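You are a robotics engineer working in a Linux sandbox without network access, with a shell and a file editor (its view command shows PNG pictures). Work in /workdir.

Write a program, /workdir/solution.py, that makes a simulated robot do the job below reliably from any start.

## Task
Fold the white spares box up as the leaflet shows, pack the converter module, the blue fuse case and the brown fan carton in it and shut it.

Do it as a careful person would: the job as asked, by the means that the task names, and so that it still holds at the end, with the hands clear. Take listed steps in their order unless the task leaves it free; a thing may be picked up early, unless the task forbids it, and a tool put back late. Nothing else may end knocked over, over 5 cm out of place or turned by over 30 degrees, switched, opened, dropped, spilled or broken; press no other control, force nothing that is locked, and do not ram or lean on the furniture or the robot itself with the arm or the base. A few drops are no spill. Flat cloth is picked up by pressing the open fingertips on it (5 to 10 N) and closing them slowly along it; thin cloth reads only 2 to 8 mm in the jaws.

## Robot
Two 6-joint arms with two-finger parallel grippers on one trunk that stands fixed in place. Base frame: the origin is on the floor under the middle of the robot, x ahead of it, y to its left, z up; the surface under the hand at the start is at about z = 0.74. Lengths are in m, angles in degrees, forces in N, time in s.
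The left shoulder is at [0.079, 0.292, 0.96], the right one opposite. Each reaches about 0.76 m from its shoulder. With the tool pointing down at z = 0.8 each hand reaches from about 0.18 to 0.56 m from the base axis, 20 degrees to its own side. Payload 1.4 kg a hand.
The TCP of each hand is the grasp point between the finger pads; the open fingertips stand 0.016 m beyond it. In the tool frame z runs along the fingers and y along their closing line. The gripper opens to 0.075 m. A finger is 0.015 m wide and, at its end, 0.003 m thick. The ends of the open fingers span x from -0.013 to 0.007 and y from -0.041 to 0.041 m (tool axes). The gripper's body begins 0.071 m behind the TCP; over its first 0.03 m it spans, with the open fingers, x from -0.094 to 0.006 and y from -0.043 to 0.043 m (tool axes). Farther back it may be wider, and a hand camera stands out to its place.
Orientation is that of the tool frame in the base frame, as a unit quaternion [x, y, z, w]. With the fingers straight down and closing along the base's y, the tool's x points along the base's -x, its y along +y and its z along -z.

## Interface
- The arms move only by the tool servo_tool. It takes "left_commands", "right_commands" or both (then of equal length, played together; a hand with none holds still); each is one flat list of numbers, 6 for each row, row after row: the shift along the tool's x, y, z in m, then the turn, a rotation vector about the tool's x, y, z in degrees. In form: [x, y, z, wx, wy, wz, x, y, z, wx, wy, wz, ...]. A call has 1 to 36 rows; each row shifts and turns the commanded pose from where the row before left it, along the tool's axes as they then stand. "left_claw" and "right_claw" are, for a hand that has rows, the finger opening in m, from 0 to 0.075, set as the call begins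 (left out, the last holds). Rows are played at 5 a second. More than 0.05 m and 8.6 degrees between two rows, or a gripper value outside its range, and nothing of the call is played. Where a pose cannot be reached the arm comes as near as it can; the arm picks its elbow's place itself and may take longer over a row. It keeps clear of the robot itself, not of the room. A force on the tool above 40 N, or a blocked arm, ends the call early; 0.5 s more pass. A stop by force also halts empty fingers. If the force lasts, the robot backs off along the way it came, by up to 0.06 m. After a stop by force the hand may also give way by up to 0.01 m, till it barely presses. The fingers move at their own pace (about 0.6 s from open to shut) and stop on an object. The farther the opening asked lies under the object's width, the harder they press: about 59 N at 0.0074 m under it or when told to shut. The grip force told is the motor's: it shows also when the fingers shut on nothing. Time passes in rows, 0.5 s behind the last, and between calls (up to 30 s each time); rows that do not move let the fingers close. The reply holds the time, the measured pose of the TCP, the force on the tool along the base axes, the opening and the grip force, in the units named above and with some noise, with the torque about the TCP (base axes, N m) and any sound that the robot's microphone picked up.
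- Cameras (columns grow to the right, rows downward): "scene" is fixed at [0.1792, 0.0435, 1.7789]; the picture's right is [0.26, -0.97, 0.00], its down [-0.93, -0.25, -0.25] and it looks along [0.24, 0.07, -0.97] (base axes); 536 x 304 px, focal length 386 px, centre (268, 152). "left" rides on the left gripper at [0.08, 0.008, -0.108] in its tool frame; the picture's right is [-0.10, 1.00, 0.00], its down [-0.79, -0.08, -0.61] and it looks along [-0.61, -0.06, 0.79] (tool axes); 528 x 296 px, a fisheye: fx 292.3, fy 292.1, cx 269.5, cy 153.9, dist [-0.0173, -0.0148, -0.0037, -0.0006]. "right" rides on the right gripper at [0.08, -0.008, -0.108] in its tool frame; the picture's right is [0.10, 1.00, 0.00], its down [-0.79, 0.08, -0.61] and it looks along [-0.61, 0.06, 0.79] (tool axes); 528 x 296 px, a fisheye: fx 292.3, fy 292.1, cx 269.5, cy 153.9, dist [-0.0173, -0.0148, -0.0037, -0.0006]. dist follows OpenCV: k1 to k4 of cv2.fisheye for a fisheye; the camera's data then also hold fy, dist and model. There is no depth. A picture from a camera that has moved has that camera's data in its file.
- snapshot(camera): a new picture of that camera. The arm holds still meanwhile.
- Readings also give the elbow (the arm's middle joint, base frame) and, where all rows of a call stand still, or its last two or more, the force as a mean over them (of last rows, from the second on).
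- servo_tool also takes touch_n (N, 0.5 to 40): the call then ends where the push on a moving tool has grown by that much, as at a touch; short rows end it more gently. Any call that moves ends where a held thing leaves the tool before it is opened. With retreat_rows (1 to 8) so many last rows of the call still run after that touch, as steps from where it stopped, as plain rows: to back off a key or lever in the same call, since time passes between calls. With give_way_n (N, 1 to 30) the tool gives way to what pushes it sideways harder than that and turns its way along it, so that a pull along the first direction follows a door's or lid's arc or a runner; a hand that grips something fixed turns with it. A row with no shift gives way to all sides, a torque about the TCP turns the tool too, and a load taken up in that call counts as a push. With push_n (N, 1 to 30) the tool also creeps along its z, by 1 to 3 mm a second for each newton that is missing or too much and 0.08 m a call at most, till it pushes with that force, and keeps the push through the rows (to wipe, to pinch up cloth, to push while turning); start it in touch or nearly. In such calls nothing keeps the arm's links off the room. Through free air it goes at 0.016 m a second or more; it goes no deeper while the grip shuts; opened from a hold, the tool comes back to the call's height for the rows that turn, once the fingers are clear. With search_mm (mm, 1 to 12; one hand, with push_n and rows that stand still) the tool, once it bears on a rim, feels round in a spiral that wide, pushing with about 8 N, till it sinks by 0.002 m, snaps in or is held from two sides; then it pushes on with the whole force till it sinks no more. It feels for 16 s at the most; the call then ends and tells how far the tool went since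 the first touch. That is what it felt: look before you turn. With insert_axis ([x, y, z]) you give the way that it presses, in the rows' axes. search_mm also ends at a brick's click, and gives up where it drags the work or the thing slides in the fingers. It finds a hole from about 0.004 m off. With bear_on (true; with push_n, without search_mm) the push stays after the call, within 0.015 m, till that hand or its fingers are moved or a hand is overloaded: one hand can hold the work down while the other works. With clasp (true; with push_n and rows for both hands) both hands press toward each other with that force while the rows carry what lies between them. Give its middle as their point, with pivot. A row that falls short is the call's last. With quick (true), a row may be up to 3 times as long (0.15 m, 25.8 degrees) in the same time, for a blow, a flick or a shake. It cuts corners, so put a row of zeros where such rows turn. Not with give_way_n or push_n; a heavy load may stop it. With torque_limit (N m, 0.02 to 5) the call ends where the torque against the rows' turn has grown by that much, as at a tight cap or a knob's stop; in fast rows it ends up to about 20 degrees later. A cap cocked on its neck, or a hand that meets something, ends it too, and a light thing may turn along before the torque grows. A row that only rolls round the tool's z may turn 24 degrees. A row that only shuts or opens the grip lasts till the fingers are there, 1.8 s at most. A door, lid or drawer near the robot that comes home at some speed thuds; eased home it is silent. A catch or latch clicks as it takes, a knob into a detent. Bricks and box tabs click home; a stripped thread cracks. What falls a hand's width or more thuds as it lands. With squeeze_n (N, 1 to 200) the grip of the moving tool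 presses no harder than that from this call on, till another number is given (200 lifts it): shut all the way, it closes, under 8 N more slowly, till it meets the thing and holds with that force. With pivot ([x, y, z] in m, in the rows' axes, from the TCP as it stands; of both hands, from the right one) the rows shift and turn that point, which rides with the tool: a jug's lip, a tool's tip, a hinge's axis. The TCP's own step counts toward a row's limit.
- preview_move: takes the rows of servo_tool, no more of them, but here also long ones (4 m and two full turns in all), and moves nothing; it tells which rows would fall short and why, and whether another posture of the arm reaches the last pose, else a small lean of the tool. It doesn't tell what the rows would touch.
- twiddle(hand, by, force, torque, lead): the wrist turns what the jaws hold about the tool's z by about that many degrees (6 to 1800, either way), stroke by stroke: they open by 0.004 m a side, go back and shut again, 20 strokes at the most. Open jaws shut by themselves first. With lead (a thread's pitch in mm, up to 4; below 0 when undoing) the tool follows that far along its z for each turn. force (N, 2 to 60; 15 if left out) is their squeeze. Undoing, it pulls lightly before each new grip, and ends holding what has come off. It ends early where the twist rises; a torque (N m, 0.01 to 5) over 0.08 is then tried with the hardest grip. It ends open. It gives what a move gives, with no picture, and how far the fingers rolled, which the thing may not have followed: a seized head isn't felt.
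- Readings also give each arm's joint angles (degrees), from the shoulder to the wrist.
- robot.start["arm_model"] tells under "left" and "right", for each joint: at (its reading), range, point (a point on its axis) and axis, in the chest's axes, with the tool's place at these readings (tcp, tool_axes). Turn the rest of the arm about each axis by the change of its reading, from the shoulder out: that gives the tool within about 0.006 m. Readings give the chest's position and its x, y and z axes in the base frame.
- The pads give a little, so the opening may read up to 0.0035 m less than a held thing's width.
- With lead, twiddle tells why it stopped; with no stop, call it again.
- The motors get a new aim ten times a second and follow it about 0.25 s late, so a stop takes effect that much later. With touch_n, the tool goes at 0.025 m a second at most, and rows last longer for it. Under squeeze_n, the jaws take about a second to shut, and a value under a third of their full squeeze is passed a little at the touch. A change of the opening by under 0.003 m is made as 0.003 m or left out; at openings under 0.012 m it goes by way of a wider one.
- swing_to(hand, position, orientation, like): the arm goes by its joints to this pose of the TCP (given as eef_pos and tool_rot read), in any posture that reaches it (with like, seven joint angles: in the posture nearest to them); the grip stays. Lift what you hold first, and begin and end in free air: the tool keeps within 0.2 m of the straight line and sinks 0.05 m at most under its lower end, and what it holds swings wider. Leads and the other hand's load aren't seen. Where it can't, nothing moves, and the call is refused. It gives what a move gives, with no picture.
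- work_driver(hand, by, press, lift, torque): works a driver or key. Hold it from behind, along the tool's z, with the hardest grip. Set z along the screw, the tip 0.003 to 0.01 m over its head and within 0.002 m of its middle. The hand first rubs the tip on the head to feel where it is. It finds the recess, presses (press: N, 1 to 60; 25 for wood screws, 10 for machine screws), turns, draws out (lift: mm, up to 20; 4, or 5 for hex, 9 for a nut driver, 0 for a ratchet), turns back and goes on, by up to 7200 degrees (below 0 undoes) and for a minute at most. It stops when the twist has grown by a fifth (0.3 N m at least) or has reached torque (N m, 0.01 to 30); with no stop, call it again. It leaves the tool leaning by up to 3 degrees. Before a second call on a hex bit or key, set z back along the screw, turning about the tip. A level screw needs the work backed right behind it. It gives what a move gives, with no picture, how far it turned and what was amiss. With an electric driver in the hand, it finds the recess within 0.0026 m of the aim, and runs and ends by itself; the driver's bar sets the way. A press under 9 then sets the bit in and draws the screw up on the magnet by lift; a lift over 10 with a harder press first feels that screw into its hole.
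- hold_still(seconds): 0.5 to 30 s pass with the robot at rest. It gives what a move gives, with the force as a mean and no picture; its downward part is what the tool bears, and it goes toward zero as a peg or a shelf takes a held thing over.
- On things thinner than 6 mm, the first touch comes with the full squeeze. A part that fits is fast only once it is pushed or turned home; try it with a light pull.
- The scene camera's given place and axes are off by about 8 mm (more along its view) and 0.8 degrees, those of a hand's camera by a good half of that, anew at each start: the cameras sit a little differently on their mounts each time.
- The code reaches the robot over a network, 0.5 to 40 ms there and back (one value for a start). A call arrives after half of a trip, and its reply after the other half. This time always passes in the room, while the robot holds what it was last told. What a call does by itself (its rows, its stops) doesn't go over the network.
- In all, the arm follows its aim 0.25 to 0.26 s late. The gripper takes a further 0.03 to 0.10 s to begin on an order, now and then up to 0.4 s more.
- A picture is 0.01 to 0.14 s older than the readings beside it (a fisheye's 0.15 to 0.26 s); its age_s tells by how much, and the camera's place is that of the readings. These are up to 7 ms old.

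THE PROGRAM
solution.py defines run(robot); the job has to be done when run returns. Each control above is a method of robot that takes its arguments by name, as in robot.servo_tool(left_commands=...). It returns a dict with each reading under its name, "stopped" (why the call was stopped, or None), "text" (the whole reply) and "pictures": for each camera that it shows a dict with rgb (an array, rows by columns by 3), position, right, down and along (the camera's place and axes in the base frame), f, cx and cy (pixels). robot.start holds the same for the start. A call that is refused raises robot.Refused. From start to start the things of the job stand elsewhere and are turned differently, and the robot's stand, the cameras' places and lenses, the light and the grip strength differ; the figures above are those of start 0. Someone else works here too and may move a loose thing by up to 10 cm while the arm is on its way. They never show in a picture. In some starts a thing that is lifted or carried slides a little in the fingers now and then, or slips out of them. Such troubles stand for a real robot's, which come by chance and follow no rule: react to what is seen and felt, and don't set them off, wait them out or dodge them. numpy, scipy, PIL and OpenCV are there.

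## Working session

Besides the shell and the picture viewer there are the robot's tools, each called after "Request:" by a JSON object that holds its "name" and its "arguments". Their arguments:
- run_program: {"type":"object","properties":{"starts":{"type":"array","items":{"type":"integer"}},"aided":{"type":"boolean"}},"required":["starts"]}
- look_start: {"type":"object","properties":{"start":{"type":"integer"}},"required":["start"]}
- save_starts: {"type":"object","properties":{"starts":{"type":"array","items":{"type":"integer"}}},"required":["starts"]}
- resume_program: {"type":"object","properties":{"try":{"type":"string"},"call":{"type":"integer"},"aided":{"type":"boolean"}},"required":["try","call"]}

Start 0 reads:
clock: 0.0
left_eef_pos: [0.3613, 0.1604, 0.9526]
left_tool_rot: [0.001, 1.0, 0.0, 0.003]
left_force: [0.2, 1.2, 0.4]
left_ft_torque: [0.02, 0.01, -0.03]
left_finger_gap: 0.0749
left_grasp_force: 0.1
left_joint angles: [22.1, 22.1, 0.0, 84.2, 73.4, 90.1, 22.0]
left_elbow: [0.171, 0.2549, 1.205]
right_eef_pos: [0.3017, -0.1435, 1.0119]
right_tool_rot: [-0.002, 1.0, 0.005, 0.004]
right_force: [-1.0, -0.1, 0.2]
right_ft_torque: [-0.03, 0.02, 0.01]
right_finger_gap: 0.0749
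right_grasp_force: 0.2
right_joint angles: [28.6, 11.6, 0.0, 84.5, 83.3, 89.7, 28.4]
right_elbow: [0.124, -0.2651, 1.219]
chest position: [0.0, -0.0001, 0.96]
chest axes: [[1.0, 0.0004, 0.0], [-0.0004, 1.0, 0.0], [0.0, 0.0, 1.0]]
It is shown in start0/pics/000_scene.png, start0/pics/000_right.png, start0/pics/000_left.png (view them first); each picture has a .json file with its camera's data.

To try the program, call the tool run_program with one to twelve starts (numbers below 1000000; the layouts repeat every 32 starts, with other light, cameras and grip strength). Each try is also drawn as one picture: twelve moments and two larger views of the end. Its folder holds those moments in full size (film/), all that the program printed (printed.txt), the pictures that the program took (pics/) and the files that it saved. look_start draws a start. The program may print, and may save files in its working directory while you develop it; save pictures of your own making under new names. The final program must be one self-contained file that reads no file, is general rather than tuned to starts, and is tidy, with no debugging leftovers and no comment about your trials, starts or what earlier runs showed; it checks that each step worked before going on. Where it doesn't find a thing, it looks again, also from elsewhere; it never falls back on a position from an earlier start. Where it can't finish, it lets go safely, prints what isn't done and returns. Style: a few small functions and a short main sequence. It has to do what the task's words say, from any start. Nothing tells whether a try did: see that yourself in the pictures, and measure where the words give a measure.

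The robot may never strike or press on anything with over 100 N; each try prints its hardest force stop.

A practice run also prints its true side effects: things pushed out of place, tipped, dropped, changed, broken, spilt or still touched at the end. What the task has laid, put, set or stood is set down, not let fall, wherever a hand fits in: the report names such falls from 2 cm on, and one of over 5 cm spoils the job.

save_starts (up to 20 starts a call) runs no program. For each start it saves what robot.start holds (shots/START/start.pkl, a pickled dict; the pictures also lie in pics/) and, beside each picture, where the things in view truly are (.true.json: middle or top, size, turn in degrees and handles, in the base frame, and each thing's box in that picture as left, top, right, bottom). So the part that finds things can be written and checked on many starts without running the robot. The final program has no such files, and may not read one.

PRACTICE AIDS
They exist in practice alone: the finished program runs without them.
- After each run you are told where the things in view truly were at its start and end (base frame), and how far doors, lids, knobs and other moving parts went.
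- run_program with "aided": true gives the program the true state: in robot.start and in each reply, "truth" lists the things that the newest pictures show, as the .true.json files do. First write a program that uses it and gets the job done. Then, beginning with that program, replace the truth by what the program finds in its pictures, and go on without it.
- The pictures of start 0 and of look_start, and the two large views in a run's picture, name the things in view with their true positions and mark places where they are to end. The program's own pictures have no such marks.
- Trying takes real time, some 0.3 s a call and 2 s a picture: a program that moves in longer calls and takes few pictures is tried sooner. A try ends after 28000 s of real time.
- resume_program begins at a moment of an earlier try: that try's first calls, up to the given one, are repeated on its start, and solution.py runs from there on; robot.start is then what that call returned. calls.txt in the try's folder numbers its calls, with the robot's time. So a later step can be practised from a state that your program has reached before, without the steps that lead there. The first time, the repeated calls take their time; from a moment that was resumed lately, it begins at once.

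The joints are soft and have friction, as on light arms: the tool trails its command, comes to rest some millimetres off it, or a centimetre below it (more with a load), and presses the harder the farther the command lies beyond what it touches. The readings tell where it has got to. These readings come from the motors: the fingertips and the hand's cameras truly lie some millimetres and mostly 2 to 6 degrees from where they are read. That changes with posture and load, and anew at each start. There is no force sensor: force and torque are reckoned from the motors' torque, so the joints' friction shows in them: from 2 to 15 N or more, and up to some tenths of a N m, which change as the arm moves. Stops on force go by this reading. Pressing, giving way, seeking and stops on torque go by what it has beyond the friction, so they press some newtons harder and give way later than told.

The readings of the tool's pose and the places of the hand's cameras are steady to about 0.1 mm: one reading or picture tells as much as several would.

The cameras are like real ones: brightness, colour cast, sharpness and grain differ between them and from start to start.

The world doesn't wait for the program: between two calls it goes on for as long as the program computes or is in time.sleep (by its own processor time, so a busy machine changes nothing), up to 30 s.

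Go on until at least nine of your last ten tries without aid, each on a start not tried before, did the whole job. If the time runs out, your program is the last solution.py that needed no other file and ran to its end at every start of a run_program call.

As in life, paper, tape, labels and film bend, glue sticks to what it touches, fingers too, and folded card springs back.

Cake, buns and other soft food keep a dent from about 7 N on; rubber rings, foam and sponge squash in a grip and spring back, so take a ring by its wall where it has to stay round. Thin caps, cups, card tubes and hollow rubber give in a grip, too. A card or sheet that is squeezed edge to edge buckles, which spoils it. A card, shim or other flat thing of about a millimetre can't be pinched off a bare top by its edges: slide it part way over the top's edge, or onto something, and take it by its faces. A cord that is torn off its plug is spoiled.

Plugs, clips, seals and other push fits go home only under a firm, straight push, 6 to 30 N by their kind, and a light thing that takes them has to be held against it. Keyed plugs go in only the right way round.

```bash
cd /workdir; ls -laR . | head -50; cat start0/pics/*.json; nproc; free -g; python3 -V
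```

```text
.:
total 16
drwxr-xr-x  4 agent agent 4096 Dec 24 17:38 .
drwxr-xr-x 22 root  root  4096 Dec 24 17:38 ..
drwxr-xr-x  2 agent agent 4096 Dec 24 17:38 pics
drwxr-xr-x  3 agent agent 4096 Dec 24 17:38 start0

./pics:
total 8
drwxr-xr-x 2 agent agent 4096 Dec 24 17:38 .
drwxr-xr-x 4 agent agent 4096 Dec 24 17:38 ..

./start0:
total 12
drwxr-xr-x 3 agent agent 4096 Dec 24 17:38 .
drwxr-xr-x 4 agent agent 4096 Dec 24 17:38 ..
drwxr-xr-x 2 agent agent 4096 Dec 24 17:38 pics

./start0/pics:
total 776
drwxr-xr-x 2 agent agent   4096 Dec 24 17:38 .
drwxr-xr-x 3 agent agent   4096 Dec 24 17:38 ..
-rw-r--r-- 1 agent agent    277 Jan  1  1970 000_left.json
-rw-r--r-- 1 agent agent 253992 Jan  1  1970 000_left.png
-rw-r--r-- 1 agent agent    278 Jan  1  1970 000_right.json
-rw-r--r-- 1 agent agent 230868 Jan  1  1970 000_right.png
-rw-r--r-- 1 agent agent    198 Jan  1  1970 000_scene.json
-rw-r--r-- 1 agent agent 280589 Jan  1  1970 000_scene.png
{"position": [0.2814, 0.1673, 1.06], "right": [0.1017, 0.9948, -0.0003], "down": [0.7833, -0.0799, 0.6165], "along": [0.6133, -0.0629, -0.7874], "f": 292.3, "cx": 269.5, "cy": 153.9, "fy": 292.1, "dist": [-0.0173, -0.0148, -0.0037, -0.0006], "model": "fisheye", "age_s": 0.226}{"position": [0.2214, -0.1523, 1.1194], "right": [-0.0987, 0.9951, 0.0074], "down": [0.7814, 0.0729, 0.6197], "along": [0.6161, 0.0669, -0.7848], "f": 292.3, "cx": 269.5, "cy": 153.9, "fy": 292.1, "dist": [-0.0173, -0.0148, -0.0037, -0.0006], "model": "fisheye", "age_s": 0.236}{"position": [0.1792, 0.0435, 1.7789], "right": [0.2594, -0.9658, 0.0], "down": [-0.9346, -0.2511, -0.2518], "along": [0.2432, 0.0653, -0.9678], "f": 386.5, "cx": 268.0, "cy": 152.0, "age_s": 0.087}2
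               total        used        free      shared  buff/cache   available
Mem:               3           0           3           0           0           3
Swap:              0           0           0
Python 3.13.15
```

View /workdir/start0/pics/000_scene.png

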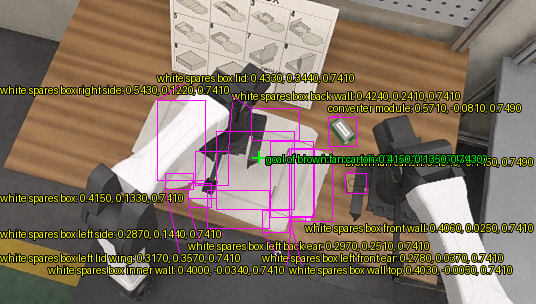

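View /workdir/start0/pics/000_right.png

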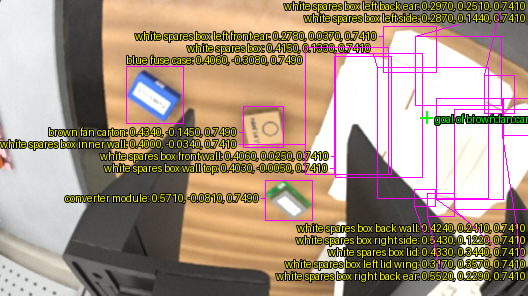

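View /workdir/start0/pics/000_left.png

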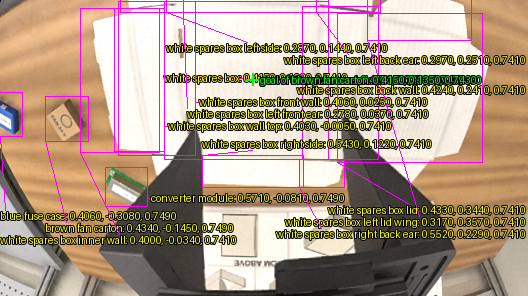

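Request:
{"name": "save_starts", "arguments": {"starts": [0,1,2,3,4,5,6,7,8,9,10,11,12,13,14,15,16,17,18,19]}}

```text
shots/0: start.pkl, pics/000_scene.true.json, pics/000_right.true.json, pics/000_left.true.json
shots/1: start.pkl, pics/000_scene.true.json, pics/000_right.true.json, pics/000_left.true.json
shots/2: start.pkl, pics/000_scene.true.json, pics/000_right.true.json, pics/000_left.true.json
shots/3: start.pkl, pics/000_scene.true.json, pics/000_right.true.json, pics/000_left.true.json
shots/4: start.pkl, pics/000_scene.true.json, pics/000_right.true.json, pics/000_left.true.json
shots/5: start.pkl, pics/000_scene.true.json, pics/000_right.true.json, pics/000_left.true.json
shots/6: start.pkl, pics/000_scene.true.json, pics/000_right.true.json, pics/000_left.true.json
shots/7: start.pkl, pics/000_scene.true.json, pics/000_right.true.json, pics/000_left.true.json
shots/8: start.pkl, pics/000_scene.true.json, pics/000_right.true.json, pics/000_left.true.json
shots/9: start.pkl, pics/000_scene.true.json, pics/000_right.true.json, pics/000_left.true.json
shots/10: start.pkl, pics/000_scene.true.json, pics/000_right.true.json, pics/000_left.true.json
shots/11: start.pkl, pics/000_scene.true.json, pics/000_right.true.json, pics/000_left.true.json
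shots/12: start.pkl, pics/000_scene.true.json, pics/000_right.true.json, pics/000_left.true.json
shots/13: start.pkl, pics/000_scene.true.json, pics/000_right.true.json, pics/000_left.true.json
shots/14: start.pkl, pics/000_scene.true.json, pics/000_right.true.json, pics/000_left.true.json
shots/15: start.pkl, pics/000_scene.true.json, pics/000_right.true.json, pics/000_left.true.json
shots/16: start.pkl, pics/000_scene.true.json, pics/000_right.true.json, pics/000_left.true.json
shots/17: start.pkl, pics/000_scene.true.json, pics/000_right.true.json, pics/000_left.true.json
shots/18: start.pkl, pics/000_scene.true.json, pics/000_right.true.json, pics/000_left.true.json
shots/19: start.pkl, pics/000_scene.true.json, pics/000_right.true.json, pics/000_left.true.json
```

```bash
cd /workdir; ls -R shots | head -40; cat shots/0/pics/*scene*.true.json
```

```text
shots:
0
1
10
11
12
13
14
15
16
17
18
19
2
3
4
5
6
7
8
9

shots/0:
pics
start.pkl

shots/0/pics:
000_left.json
000_left.png
000_left.true.json
000_right.json
000_right.png
000_right.true.json
000_scene.json
000_scene.png
000_scene.true.json

shots/1:
pics
start.pkl
{"time_s": 0.0, "things": [{"name": "white spares box", "centre": [0.415, 0.133, 0.741], "size": [0.203, 0.163, 0.003], "yaw": -5.0, "tilt": 0, "foot_top_z": [0.74, 0.743], "box": [216, 131, 294, 209]}, {"name": "converter module", "centre": [0.571, -0.081, 0.749], "size": [0.076, 0.044, 0.018], "yaw": -130.0, "tilt": 0, "foot_top_z": [0.74, 0.758], "box": [328, 117, 356, 146]}, {"name": "white spares box inside", "top": [0.415, 0.135, 0.743], "size": [0.176, 0.126], "yaw": -5.0}, {"name": "blue fuse case", "centre": [0.406, -0.308, 0.749], "size": [0.07, 0.045, 0.019], "yaw": -120.0, "tilt": 0, "foot_top_z": [0.74, 0.759]}, {"name": "brown fan carton",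 "centre": [0.434, -0.145, 0.749], "size": [0.05, 0.05, 0.018], "yaw": 18.0, "tilt": 0, "foot_top_z": [0.74, 0.758], "box": [345, 173, 366, 193]}, {"name": "white spares box left side", "centre": [0.287, 0.144, 0.741], "moves": "turns", "axis": [0.09, 1.0, 0.0], "pivot": [0.314, 0.142, 0.741], "now": 0.0, "shut_open": [90.0, 0.0], "box": [207, 190, 269, 228]}, {"name": "white spares box back wall", "centre": [0.424, 0.241, 0.741], "moves": "turns", "axis": [1.0, -0.09, 0.0], "pivot": [0.422, 0.214, 0.741], "now": -0.0, "shut_open": [90.0, 0.0], "box": [195, 151, 228, 185]}, {"name": "white spares box left back ear", "centre": [0.297, 0.251, 0.741], "handles": [[0.309, 0.273, 0.741]], "moves": "turns", "axis": [1.0, -0.09, 0.0], "pivot": [0.293, 0.222, 0.741], "now": 0.0, "shut_open": [90.0, 0.0], "box": [188, 183, 211, 207]}, {"name": "white spares box front wall", "centre": [0.406, 0.025, 0.741], "moves": "turns", "axis": [-1.0, 0.09, 0.0], "pivot": [0.408, 0.052, 0.741], "now": -0.0, "shut_open": [90.0, 0.0], "box": [270, 141, 313, 217]}, {"name": "white spares box left front ear", "centre": [0.278, 0.037, 0.741], "handles": [[0.287, 0.014, 0.741]], "moves": "turns", "axis": [-1.0, 0.09, 0.0], "pivot": [0.28, 0.066, 0.741], "now": -0.0, "shut_open": [90.0, 0.0], "box": [262, 210, 289, 232]}, {"name": "white spares box wall top", "centre": [0.403, -0.005, 0.741], "moves": "turns", "axis": [-1.0, 0.09, 0.0], "pivot": [0.403, -0.001, 0.741], "now": -0.0, "shut_open": [90.0, 0.0], "box": [289, 148, 314, 216]}, {"name": "white spares box right side", "centre": [0.543, 0.122, 0.741], "moves": "turns", "axis": [-0.09, -1.0, 0.0], "pivot": [0.516, 0.124, 0.741], "now": 0.0, "shut_open": [90.0, 0.0], "box": [251, 108, 299, 140]}, {"name": "white spares box lid", "centre": [0.433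, 0.344, 0.741], "moves": "turns", "axis": [1.0, -0.09, 0.0], "pivot": [0.427, 0.267, 0.741], "now": 0.0, "shut_open": [90.0, 0.0], "box": [157, 100, 205, 180]}, {"name": "white spares box left lid wing", "centre": [0.317, 0.357, 0.741], "handles": [[0.301, 0.371, 0.741]], "moves": "turns", "axis": [0.09, 1.0, 0.0], "pivot": [0.337, 0.352, 0.741], "now": 0.0, "shut_open": [90.0, 0.0], "box": [165, 173, 193, 189]}, {"name": "white spares box right back ear", "centre": [0.552, 0.229, 0.741], "handles": [[0.55, 0.252, 0.741]], "moves": "turns", "axis": [1.0, -0.09, 0.0], "pivot": [0.55, 0.2, 0.741], "now": 0.0, "shut_open": [90.0, 0.0]}, {"name": "white spares box inner wall", "centre": [0.4, -0.034, 0.741], "handles": [[0.399, -0.052, 0.741]], "moves": "turns", "axis": [-1.0, 0.09, 0.0], "pivot": [0.403, -0.008, 0.741], "now": -0.0, "shut_open": [90.0, 0.0], "box": [291, 149, 332, 221]}]}
```

```bash
cd /workdir; mkdir -p v; python3 -c "
import pickle,cv2,numpy as np
s=pickle.load(open('shots/0/start.pkl','rb'))
for k,v in s.items():
    if k=='pictures':
        for c,p in v.items(): print(c,{a:(b if a!='rgb' else b.shape) for a,b in p.items()})
    else: print(k,':',v)
for c in ['scene','left','right']:
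    im=s['pictures'][c]['rgb']
    cv2.imwrite('v/s0_%s.png'%c,cv2.resize(im[:,:,::-1],None,fx=3,fy=3,interpolation=cv2.INTER_CUBIC))
"

```

```text
stopped : None
text : clock: 0.0
left_eef_pos: [0.3613, 0.1604, 0.9526]
left_tool_rot: [0.001, 1.0, 0.0, 0.003]
left_force: [0.2, 1.2, 0.4]
left_ft_torque: [0.02, 0.01, -0.03]
left_finger_gap: 0.0749
left_grasp_force: 0.1
left_joint angles: [22.1, 22.1, 0.0, 84.2, 73.4, 90.1, 22.0]
left_elbow: [0.171, 0.2549, 1.205]
right_eef_pos: [0.3017, -0.1435, 1.0119]
right_tool_rot: [-0.002, 1.0, 0.005, 0.004]
right_force: [-1.0, -0.1, 0.2]
right_ft_torque: [-0.03, 0.02, 0.01]
right_finger_gap: 0.0749
right_grasp_force: 0.2
right_joint angles: [28.6, 11.6, 0.0, 84.5, 83.3, 89.7, 28.4]
right_elbow: [0.124, -0.2651, 1.219]
chest position: [0.0, -0.0001, 0.96]
chest axes: [[1.0, 0.0004, 0.0], [-0.0004, 1.0, 0.0], [0.0, 0.0, 1.0]]
clock : 0.0
left_eef_pos : [0.3613, 0.1604, 0.9526]
left_tool_rot : [0.001, 1.0, 0.0, 0.003]
left_force : [0.2, 1.2, 0.4]
left_ft_torque : [0.02, 0.01, -0.03]
left_finger_gap : 0.0749
left_grasp_force : 0.1
left_joint angles : [22.1, 22.1, 0.0, 84.2, 73.4, 90.1, 22.0]
left_elbow : [0.171, 0.2549, 1.205]
right_eef_pos : [0.3017, -0.1435, 1.0119]
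right_tool_rot : [-0.002, 1.0, 0.005, 0.004]
right_force : [-1.0, -0.1, 0.2]
right_ft_torque : [-0.03, 0.02, 0.01]
right_finger_gap : 0.0749
right_grasp_force : 0.2
right_joint angles : [28.6, 11.6, 0.0, 84.5, 83.3, 89.7, 28.4]
right_elbow : [0.124, -0.2651, 1.219]
chest position : [0.0, -0.0001, 0.96]
chest axes : [[1.0, 0.0004, 0.0], [-0.0004, 1.0, 0.0], [0.0, 0.0, 1.0]]
scene {'position': array([0.1792, 0.0435, 1.7789]), 'right': array([ 0.2594, -0.9658,  0.    ]), 'down': array([-0.9346, -0.2511, -0.2518]), 'along': array([ 0.2432,  0.0653, -0.9678]), 'f': 386.5, 'cx': 268.0, 'cy': 152.0, 'age_s': 0.087, 'rgb': (304, 536, 3)}
right {'position': array([ 0.2214, -0.1523,  1.1194]), 'right': array([-0.0987,  0.9951,  0.0074]), 'down': array([0.7814, 0.0729, 0.6197]), 'along': array([ 0.6161,  0.0669, -0.7848]), 'f': 292.3, 'cx': 269.5, 'cy': 153.9, 'fy': 292.1, 'dist': array([-0.0173, -0.0148, -0.0037, -0.0006]), 'model': 'fisheye', 'age_s': 0.236, 'rgb': (296, 528, 3)}
left {'position': array([0.2814, 0.1673, 1.06  ]), 'right': array([ 1.017e-01,  9.948e-01, -3.000e-04]), 'down': array([ 0.7833, -0.0799,  0.6165]), 'along': array([ 0.6133, -0.0629, -0.7874]), 'f': 292.3, 'cx': 269.5, 'cy': 153.9, 'fy': 292.1, 'dist': array([-0.0173, -0.0148, -0.0037, -0.0006]), 'model': 'fisheye', 'age_s': 0.226, 'rgb': (296, 528, 3)}
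arm_model : {'left': {'at': [22.11, 22.15, 0.0, 84.21, 73.42, 90.14, 21.98], 'range': [[-148.0, 173.0], [-88.0, 118.0], [0.0, 0.0], [2.0, 175.0], [-88.0, 88.0], [2.0, 178.0], [-118.0, 118.0]], 'point': [[0.06, 0.3, -0.0409], [0.0785, 0.2924, 0.0], [0.0785, 0.2924, 0.0], [0.1707, 0.255, 0.2445], [0.4042, 0.1602, 0.2331], [0.4411, 0.1452, 0.1593], [0.4046, 0.1601, 0.1238]], 'axis': [[0.0, 0.0, -1.0], [0.3764, 0.9265, 0.0], [0.0, 0.0, 0.0], [0.3764, 0.9265, 0.0], [0.3764, 0.9265, 0.0], [0.9265, -0.3764, 0.004], [-0.0046, -0.0008, 1.0]], 'slides': [False, False, False, False, False, False, False], 'tcp': [0.3612, 0.1603, -0.0074], 'tool_axes': [[-1.0, 0.0023, -0.0046], [0.0023, 1.0, 0.0008], [0.0046, 0.0008, -1.0]]}, 'right': {'at': [28.57, 11.56, 0.0, 84.47, 83.28, 89.72, 28.4], 'range': [[-148.0, 173.0], [-88.0, 118.0], [0.0, 0.0], [2.0, 175.0], [-88.0, 88.0], [2.0, 178.0], [-118.0, 118.0]], 'point': [[0.06, -0.3, -0.0409], [0.0776, -0.2904, 0.0], [0.0776, -0.2904, 0.0], [0.124, -0.2651, 0.2586], [0.3435, -0.1456, 0.2926], [0.379, -0.1263, 0.2191], [0.3446, -0.1448, 0.1833]], 'axis': [[0.0, 0.0, 1.0], [-0.4782, 0.8783, 0.0], [0.0, 0.0, 0.0], [-0.4782, 0.8783, 0.0], [-0.4782, 0.8783, 0.0], [-0.8782, -0.4782, -0.0121], [0.0083, 0.01, -0.9999]], 'slides': [False, False, False, False, False, False, False], 'tcp': [0.3017, -0.1436, 0.0519], 'tool_axes': [[-1.0, -0.003, -0.0084], [-0.0031, 0.9999, 0.01], [0.0083, 0.01, -0.9999]]}}
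```

View /workdir/v/s0_scene.png

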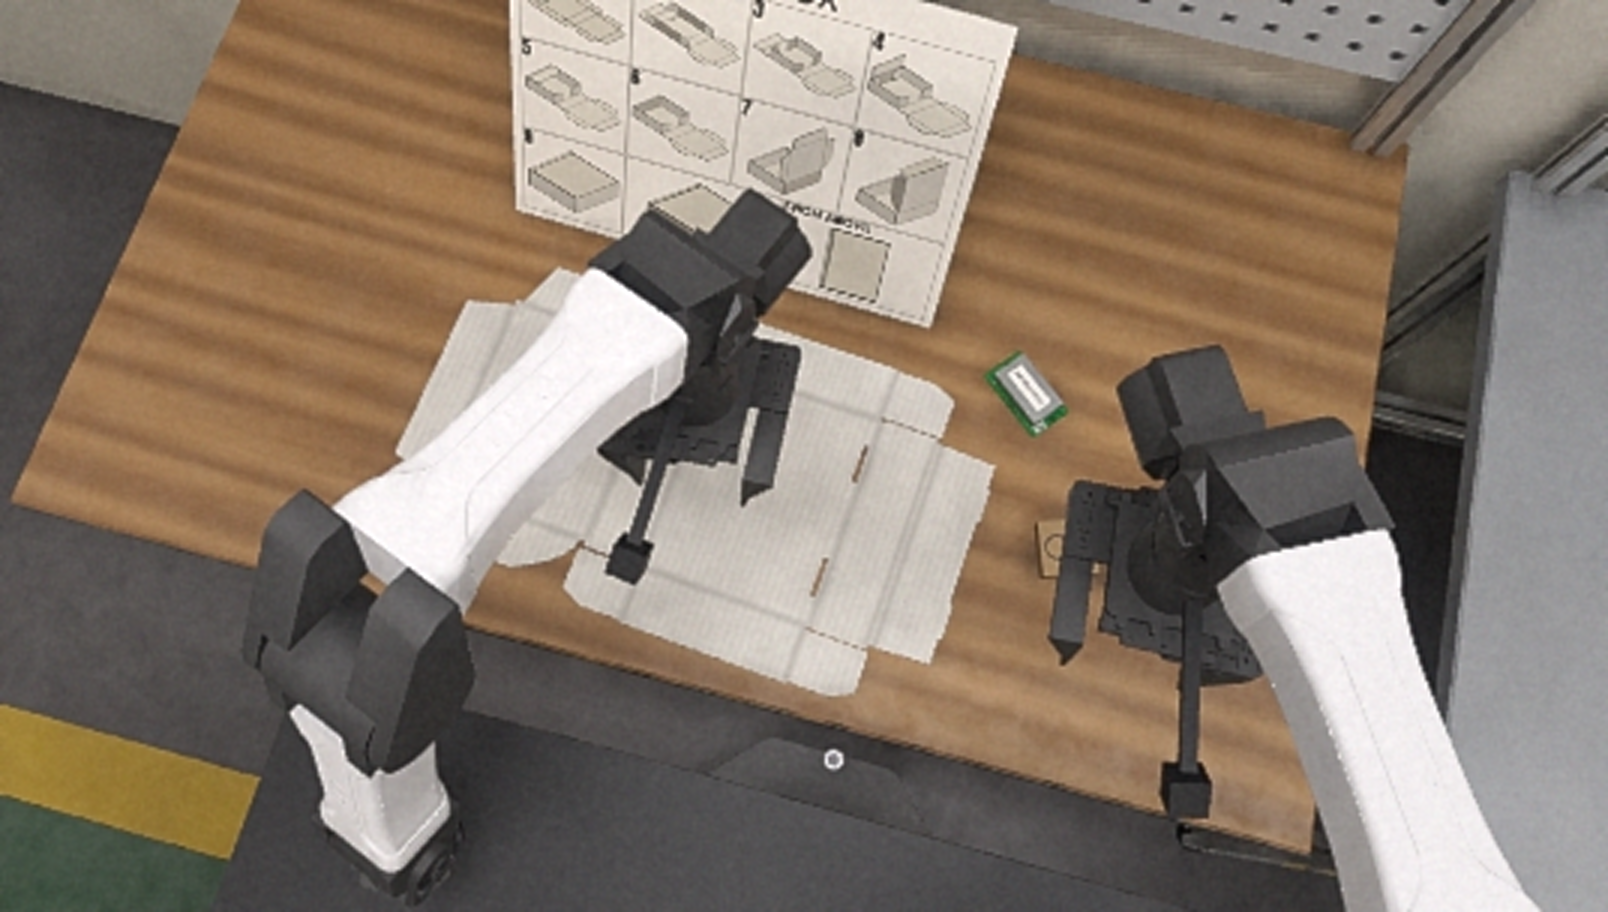

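View /workdir/v/s0_left.png

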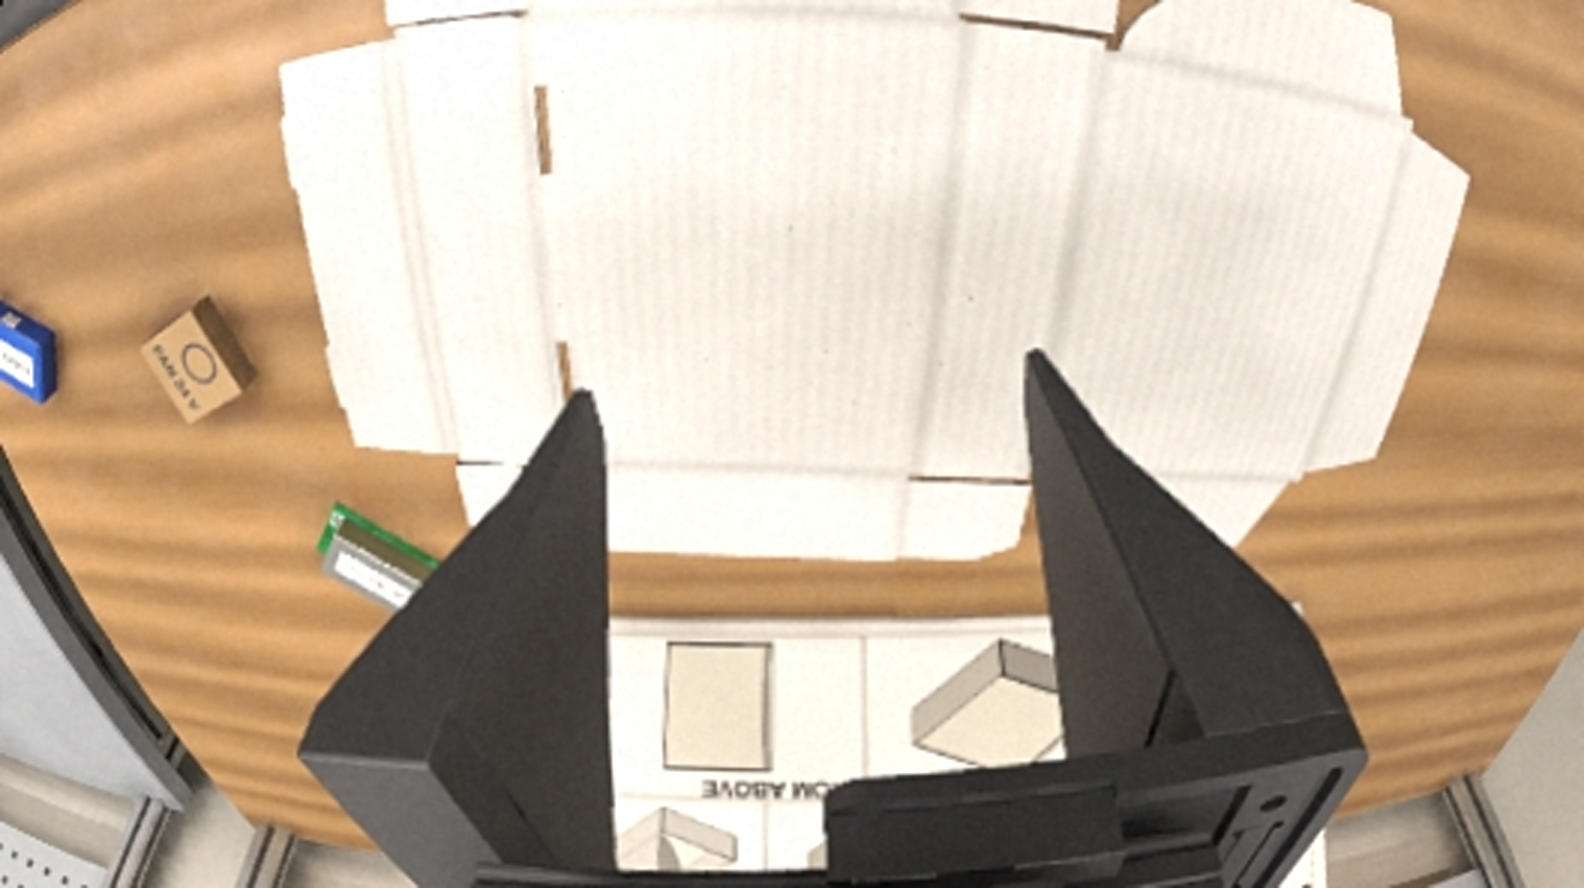

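```bash
cd /workdir; python3 -c "
import pickle,cv2,numpy as np,json
ims=[]
for i in range(20):
    s=pickle.load(open('shots/%d/start.pkl'%i,'rb'))
    im=s['pictures']['scene']['rgb'][:,:,::-1].copy()
    cv2.putText(im,str(i),(5,20),0,0.7,(0,0,255),2)
    ims.append(cv2.resize(im,(536,304)))
    th={}
    for c in ['scene','left','right']:
        for t in json.load(open('shots/%d/pics/000_%s.true.json'%(i,c)))['things']: th[t['name']]=t
    print(i,[(k[:9],th[k]['centre'][:2],th[k]['yaw'],th[k]['size']) for k in ['white spares box','converter module','blue fuse case','brown fan carton'] if k in th], s['left_eef_pos'], s['right_eef_pos'], s['chest position'], s['pictures']['scene']['position'], len(th))
cv2.imwrite('v/all_a.png',np.vstack([np.hstack(ims[r*3:r*3+3]) for r in range(3)]))
cv2.imwrite('v/all_b.png',np.vstack([np.hstack(ims[9+r*3:9+r*3+3]) for r in range(3)]))
"

```

```text
0 [('white spa', [0.415, 0.133], -5.0, [0.203, 0.163, 0.003]), ('converter', [0.571, -0.081], -130.0, [0.076, 0.044, 0.018]), ('blue fuse', [0.406, -0.308], -120.0, [0.07, 0.045, 0.019]), ('brown fan', [0.434, -0.145], 18.0, [0.05, 0.05, 0.018])] [0.3613, 0.1604, 0.9526] [0.3017, -0.1435, 1.0119] [0.0, -0.0001, 0.96] [0.1792 0.0435 1.7789] 16
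1 [('white spa', [0.376, 0.102], -3.0, [0.203, 0.163, 0.003]), ('converter', [0.631, -0.024], 103.0, [0.076, 0.044, 0.018]), ('blue fuse', [0.373, -0.229], -26.0, [0.07, 0.045, 0.019]), ('brown fan', [0.34, -0.15], 95.0, [0.05, 0.05, 0.018])] [0.362, 0.159, 0.9515] [0.303, -0.1359, 0.9936] [0.0001, 0.0001, 0.9598] [ 0.1584 -0.0732  1.7259] 16
2 [('white spa', [0.517, 0.124], 22.0, [0.203, 0.163, 0.003]), ('converter', [0.518, -0.207], 5.0, [0.076, 0.044, 0.018]), ('blue fuse', [0.355, -0.137], 119.0, [0.07, 0.045, 0.019]), ('brown fan', [0.346, -0.303], 85.0, [0.05, 0.05, 0.018])] [0.3254, 0.0751, 0.9512] [0.3062, -0.1326, 0.9519] [-0.0001, -0.0002, 0.9602] [0.0211 0.7853 1.3674] 16
3 [('white spa', [0.389, 0.181], -23.0, [0.203, 0.163, 0.003]), ('converter', [0.558, -0.089], 11.0, [0.076, 0.044, 0.018]), ('blue fuse', [0.377, -0.158], 146.0, [0.07, 0.045, 0.019]), ('brown fan', [0.456, -0.059], 110.0, [0.05, 0.05, 0.018])] [0.36, 0.1629, 0.9513] [0.3257, -0.0738, 0.9511] [-0.0001, 0.0, 0.96] [0.1177 0.7151 1.486 ] 16
4 [('white spa', [0.435, 0.233], 3.0, [0.203, 0.163, 0.003]), ('converter', [0.533, -0.067], -45.0, [0.076, 0.044, 0.018]), ('blue fuse', [0.565, -0.201], 130.0, [0.07, 0.045, 0.019]), ('brown fan', [0.324, -0.141], 116.0, [0.05, 0.05, 0.018])] [0.2946, 0.1567, 0.9814] [0.3093, -0.1235, 0.9525] [-0.0001, 0.0001, 0.96] [0.2439 0.3627 1.81  ] 16
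5 [('white spa', [0.439, 0.263], 0.0, [0.203, 0.163, 0.003]), ('converter', [0.616, -0.034], -111.0, [0.076, 0.044, 0.018]), ('blue fuse', [0.356, -0.069], 36.0, [0.07, 0.045, 0.019]), ('brown fan', [0.473, -0.016], 55.0, [0.05, 0.05, 0.018])] [0.297, 0.258, 0.9528] [0.2958, -0.4115, 0.951] [-0.0, -0.0001, 0.9601] [ 0.2418 -0.1408  1.8523] 16
6 [('white spa', [0.381, 0.34], -29.0, [0.203, 0.163, 0.003]), ('converter', [0.519, -0.032], -93.0, [0.076, 0.044, 0.018]), ('blue fuse', [0.361, -0.171], -147.0, [0.07, 0.045, 0.019]), ('brown fan', [0.375, -0.019], -35.0, [0.05, 0.05, 0.018])] [0.318, 0.2359, 1.0096] [0.2694, -0.046, 0.9829] [-0.0, -0.0, 0.9602] [0.2133 0.5236 1.7744] 16
7 [('white spa', [0.515, 0.206], 31.0, [0.203, 0.163, 0.003]), ('converter', [0.41, -0.032], -176.0, [0.076, 0.044, 0.018]), ('blue fuse', [0.692, -0.027], 38.0, [0.07, 0.045, 0.019]), ('brown fan', [0.51, -0.074], -35.0, [0.05, 0.05, 0.018])] [0.3339, 0.2119, 0.9938] [0.2838, -0.4291, 0.975] [-0.0, -0.0001, 0.9598] [ 0.3145 -0.0342  1.8975] 16
8 [('white spa', [0.437, 0.088], 14.0, [0.203, 0.163, 0.003]), ('converter', [0.521, -0.351], -158.0, [0.076, 0.044, 0.018]), ('blue fuse', [0.661, -0.241], 99.0, [0.07, 0.045, 0.019]), ('brown fan', [0.525, -0.223], -111.0, [0.05, 0.05, 0.018])] [0.2706, 0.0395, 0.9518] [0.2977, -0.2587, 0.9933] [-0.0001, 0.0002, 0.96] [0.2811 0.1948 1.8094] 16
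9 [('white spa', [0.366, 0.229], 13.0, [0.203, 0.163, 0.003]), ('converter', [0.618, -0.066], 46.0, [0.076, 0.044, 0.018]), ('blue fuse', [0.422, -0.051], 16.0, [0.07, 0.045, 0.019]), ('brown fan', [0.454, -0.134], 173.0, [0.05, 0.05, 0.018])] [0.3577, 0.2344, 0.9517] [0.3488, -0.4999, 0.9526] [-0.0, 0.0, 0.96] [ 0.1954 -0.2091  1.8984] 16
10 [('white spa', [0.458, 0.269], -3.0, [0.203, 0.163, 0.003]), ('converter', [0.35, -0.024], 77.0, [0.076, 0.044, 0.018]), ('blue fuse', [0.577, 0.02], -158.0, [0.07, 0.045, 0.019]), ('brown fan', [0.517, -0.099], -151.0, [0.05, 0.05, 0.018])] [0.3314, 0.215, 0.9512] [0.2712, -0.0369, 0.9839] [0.0001, -0.0, 0.9601] [0.078  0.9056 1.3876] 16
11 [('white spa', [0.426, 0.112], 12.0, [0.203, 0.163, 0.003]), ('converter', [0.384, -0.221], -143.0, [0.076, 0.044, 0.018]), ('blue fuse', [0.565, -0.152], -83.0, [0.07, 0.045, 0.019]), ('brown fan', [0.543, -0.279], 8.0, [0.05, 0.05, 0.018])] [0.3177, 0.1058, 0.9515] [0.3731, -0.2568, 0.9513] [0.0001, 0.0001, 0.96] [ 0.0526 -0.0488  2.1014] 16
12 [('white spa', [0.485, 0.075], 34.0, [0.203, 0.163, 0.003]), ('converter', [0.716, -0.178], 136.0, [0.076, 0.044, 0.018]), ('blue fuse', [0.394, -0.167], 108.0, [0.07, 0.045, 0.019]), ('brown fan', [0.512, -0.214], 122.0, [0.05, 0.05, 0.018])] [0.3178, 0.1056, 0.9517] [0.3561, -0.1715, 0.9515] [0.0, -0.0001, 0.9599] [ 0.1401 -0.1765  2.0832] 16
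13 [('white spa', [0.468, 0.198], 5.0, [0.203, 0.163, 0.003]), ('converter', [0.3, -0.06], -21.0, [0.076, 0.044, 0.018]), ('blue fuse', [0.307, -0.206], -13.0, [0.07, 0.045, 0.019]), ('brown fan', [0.577, -0.058], 18.0, [0.05, 0.05, 0.018])] [0.2905, 0.1644, 0.9985] [0.313, -0.1142, 0.9529] [-0.0002, -0.0002, 0.96] [0.0951 0.1763 2.0992] 16
14 [('white spa', [0.433, 0.116], 8.0, [0.203, 0.163, 0.003]), ('converter', [0.656, -0.142], -72.0, [0.076, 0.044, 0.018]), ('blue fuse', [0.48, -0.245], 169.0, [0.07, 0.045, 0.019]), ('brown fan', [0.442, -0.141], 34.0, [0.05, 0.05, 0.018])] [0.314, 0.1106, 0.9525] [0.3124, -0.5393, 0.9522] [0.0001, -0.0001, 0.96] [ 0.2635 -0.0763  1.8881] 16
15 [('white spa', [0.519, 0.044], 32.0, [0.203, 0.163, 0.003]), ('converter', [0.417, -0.175], -13.0, [0.076, 0.044, 0.018]), ('blue fuse', [0.531, -0.253], 166.0, [0.07, 0.045, 0.019]), ('brown fan', [0.624, -0.187], 84.0, [0.05, 0.05, 0.018])] [0.27, 0.0454, 0.952] [0.2353, -0.4906, 0.9863] [0.0001, -0.0001, 0.9598] [0.3453 0.2613 1.7966] 16
16 [('white spa', [0.409, 0.278], 30.0, [0.203, 0.163, 0.003]), ('converter', [0.586, -0.069], 53.0, [0.076, 0.044, 0.018]), ('blue fuse', [0.336, -0.019], 99.0, [0.07, 0.045, 0.019]), ('brown fan', [0.483, -0.085], -156.0, [0.05, 0.05, 0.018])] [0.3435, 0.2611, 0.9517] [0.2948, -0.4074, 0.9503] [0.0001, 0.0001, 0.96] [ 0.1247 -0.2025  1.8559] 16
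17 [('white spa', [0.431, 0.192], -19.0, [0.203, 0.163, 0.003]), ('converter', [0.503, -0.062], 29.0, [0.076, 0.044, 0.018]), ('blue fuse', [0.36, -0.153], 3.0, [0.07, 0.045, 0.019]), ('brown fan', [0.514, -0.261], -4.0, [0.05, 0.05, 0.018])] [0.3194, 0.094, 0.9518] [0.3623, -0.1577, 0.9513] [0.0, 0.0001, 0.96] [ 0.1477 -0.2276  2.094 ] 16
18 [('white spa', [0.455, 0.14], -30.0, [0.203, 0.163, 0.003]), ('converter', [0.678, 0.03], -93.0, [0.076, 0.044, 0.018]), ('blue fuse', [0.359, -0.141], -110.0, [0.07, 0.045, 0.019]), ('brown fan', [0.497, -0.165], 82.0, [0.05, 0.05, 0.018])] [0.2966, 0.155, 0.9961] [0.3072, -0.1318, 0.9521] [-0.0001, 0.0, 0.96] [0.2767 0.3885 1.7452] 16
19 [('white spa', [0.456, 0.11], 34.0, [0.203, 0.163, 0.003]), ('converter', [0.592, -0.187], 111.0, [0.076, 0.044, 0.018]), ('blue fuse', [0.407, -0.252], -34.0, [0.07, 0.045, 0.019]), ('brown fan', [0.402, -0.15], -141.0, [0.05, 0.05, 0.018])] [0.3073, 0.1289, 0.9516] [0.3346, -0.2089, 0.9514] [-0.0, 0.0, 0.9599] [ 0.2141 -0.0492  1.7862] 16
```

View /workdir/v/all_a.png

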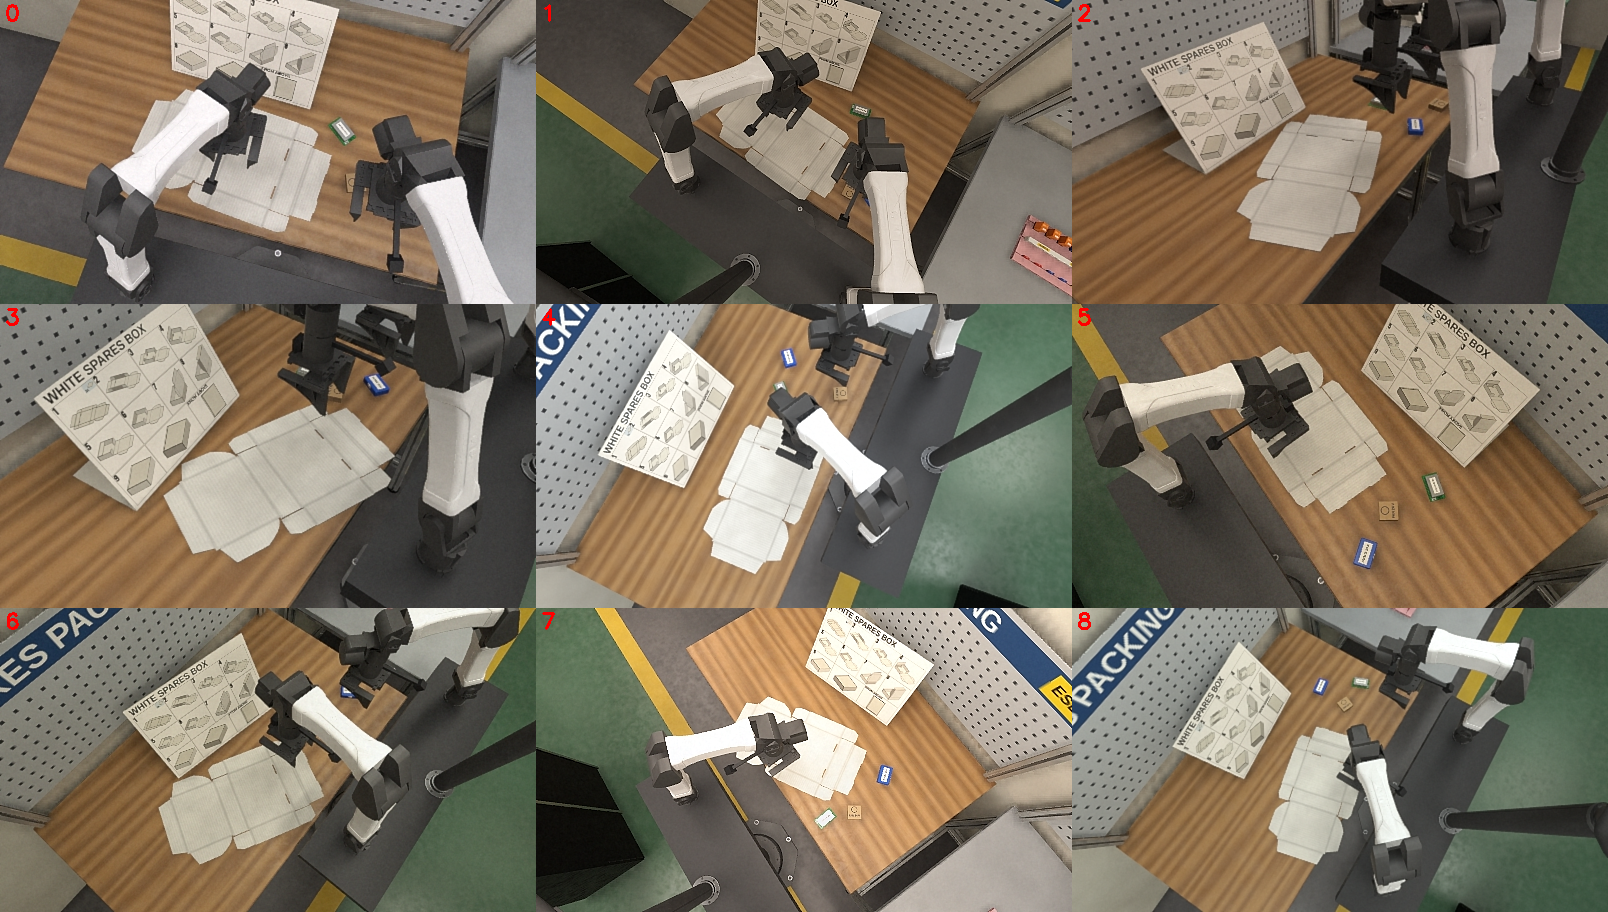

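View /workdir/v/all_b.png

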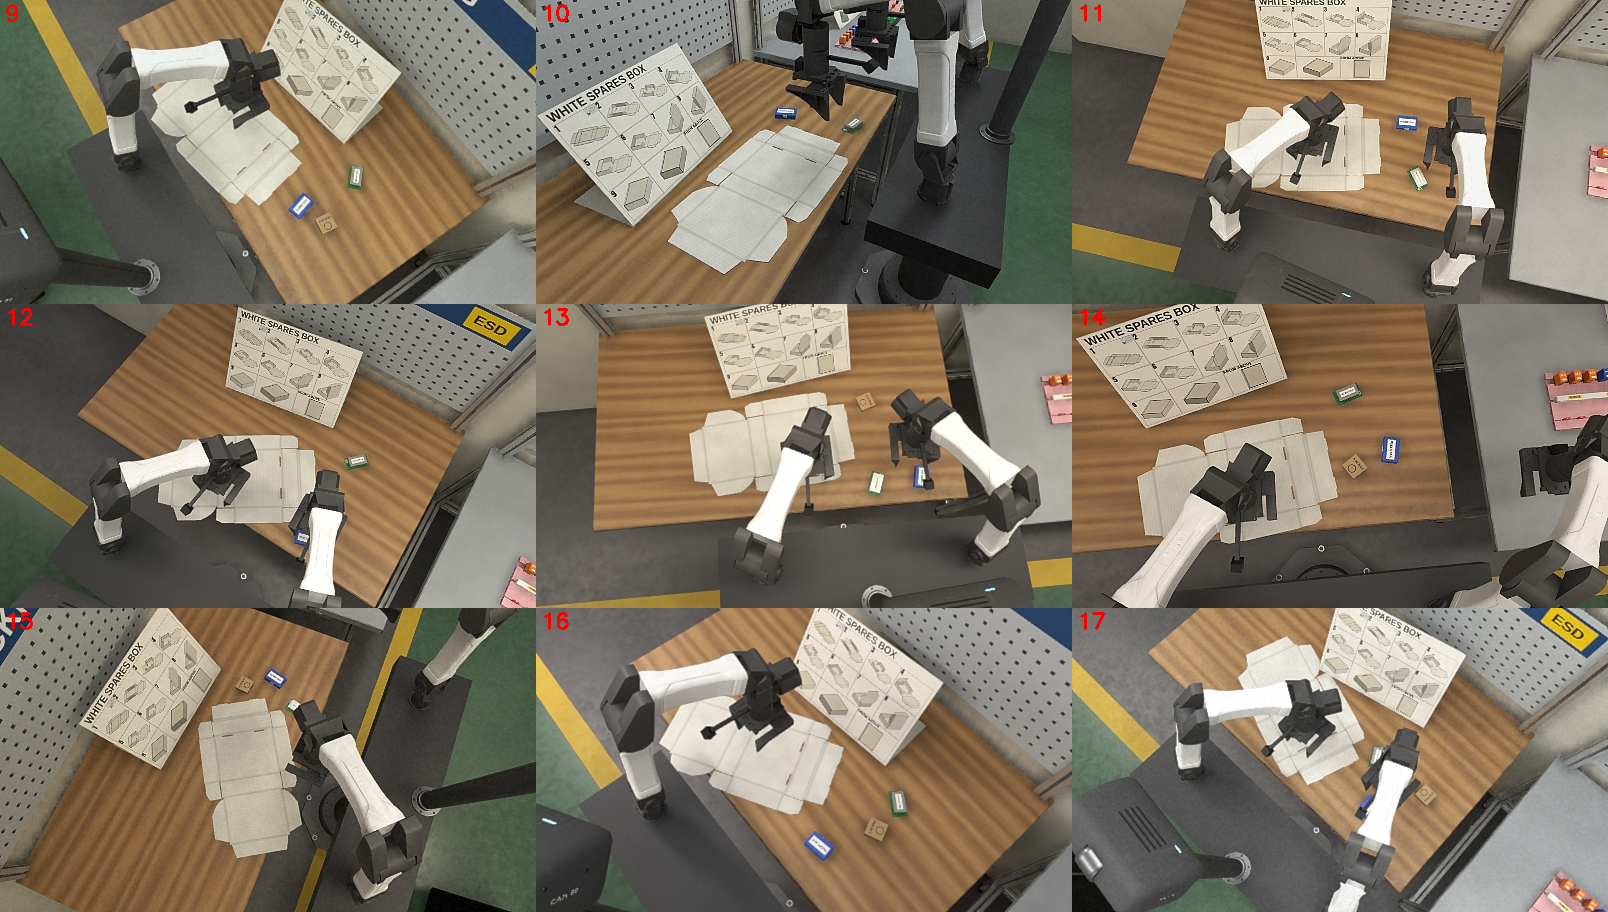

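Request:
{"name": "save_starts", "arguments": {"starts": [20,21,22,23,24,25,26,27,28,29,30,31]}}

```text
shots/20: start.pkl, pics/000_scene.true.json, pics/000_right.true.json, pics/000_left.true.json
shots/21: start.pkl, pics/000_scene.true.json, pics/000_right.true.json, pics/000_left.true.json
shots/22: start.pkl, pics/000_scene.true.json, pics/000_right.true.json, pics/000_left.true.json
shots/23: start.pkl, pics/000_scene.true.json, pics/000_right.true.json, pics/000_left.true.json
shots/24: start.pkl, pics/000_scene.true.json, pics/000_right.true.json, pics/000_left.true.json
shots/25: start.pkl, pics/000_scene.true.json, pics/000_right.true.json, pics/000_left.true.json
shots/26: start.pkl, pics/000_scene.true.json, pics/000_right.true.json, pics/000_left.true.json
shots/27: start.pkl, pics/000_scene.true.json, pics/000_right.true.json, pics/000_left.true.json
shots/28: start.pkl, pics/000_scene.true.json, pics/000_right.true.json, pics/000_left.true.json
shots/29: start.pkl, pics/000_scene.true.json, pics/000_right.true.json, pics/000_left.true.json
shots/30: start.pkl, pics/000_scene.true.json, pics/000_right.true.json, pics/000_left.true.json
shots/31: start.pkl, pics/000_scene.true.json, pics/000_right.true.json, pics/000_left.true.json
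```

```bash
cd /workdir; python3 -c "
import pickle,cv2,numpy as np,json
s=pickle.load(open('shots/14/start.pkl','rb'))
im=s['pictures']['scene']['rgb'][:,:,::-1]
cv2.imwrite('v/leaf.png',cv2.resize(im[0:130,0:225],None,fx=7,fy=7,interpolation=cv2.INTER_LANCZOS4))
th={}
for i in range(32):
    try:
      for c in ['scene','left','right']:
        for t in json.load(open('shots/%d/pics/000_%s.true.json'%(i,c)))['things']: th.setdefault(t['name'],[]).append(i)
    except Exception as e: pass
for k,v in th.items(): print(k,len(v))
"

```

```text
white spares box 96
converter module 96
white spares box inside 96
blue fuse case 96
brown fan carton 96
white spares box left side 93
white spares box back wall 96
white spares box left back ear 96
white spares box front wall 96
white spares box left front ear 93
white spares box wall top 93
white spares box right side 81
white spares box lid 87
white spares box left lid wing 81
white spares box right back ear 66
white spares box inner wall 84
white spares box right front ear 51
leaflet 3
white spares box lid flap 21
white spares box right lid wing 15
```

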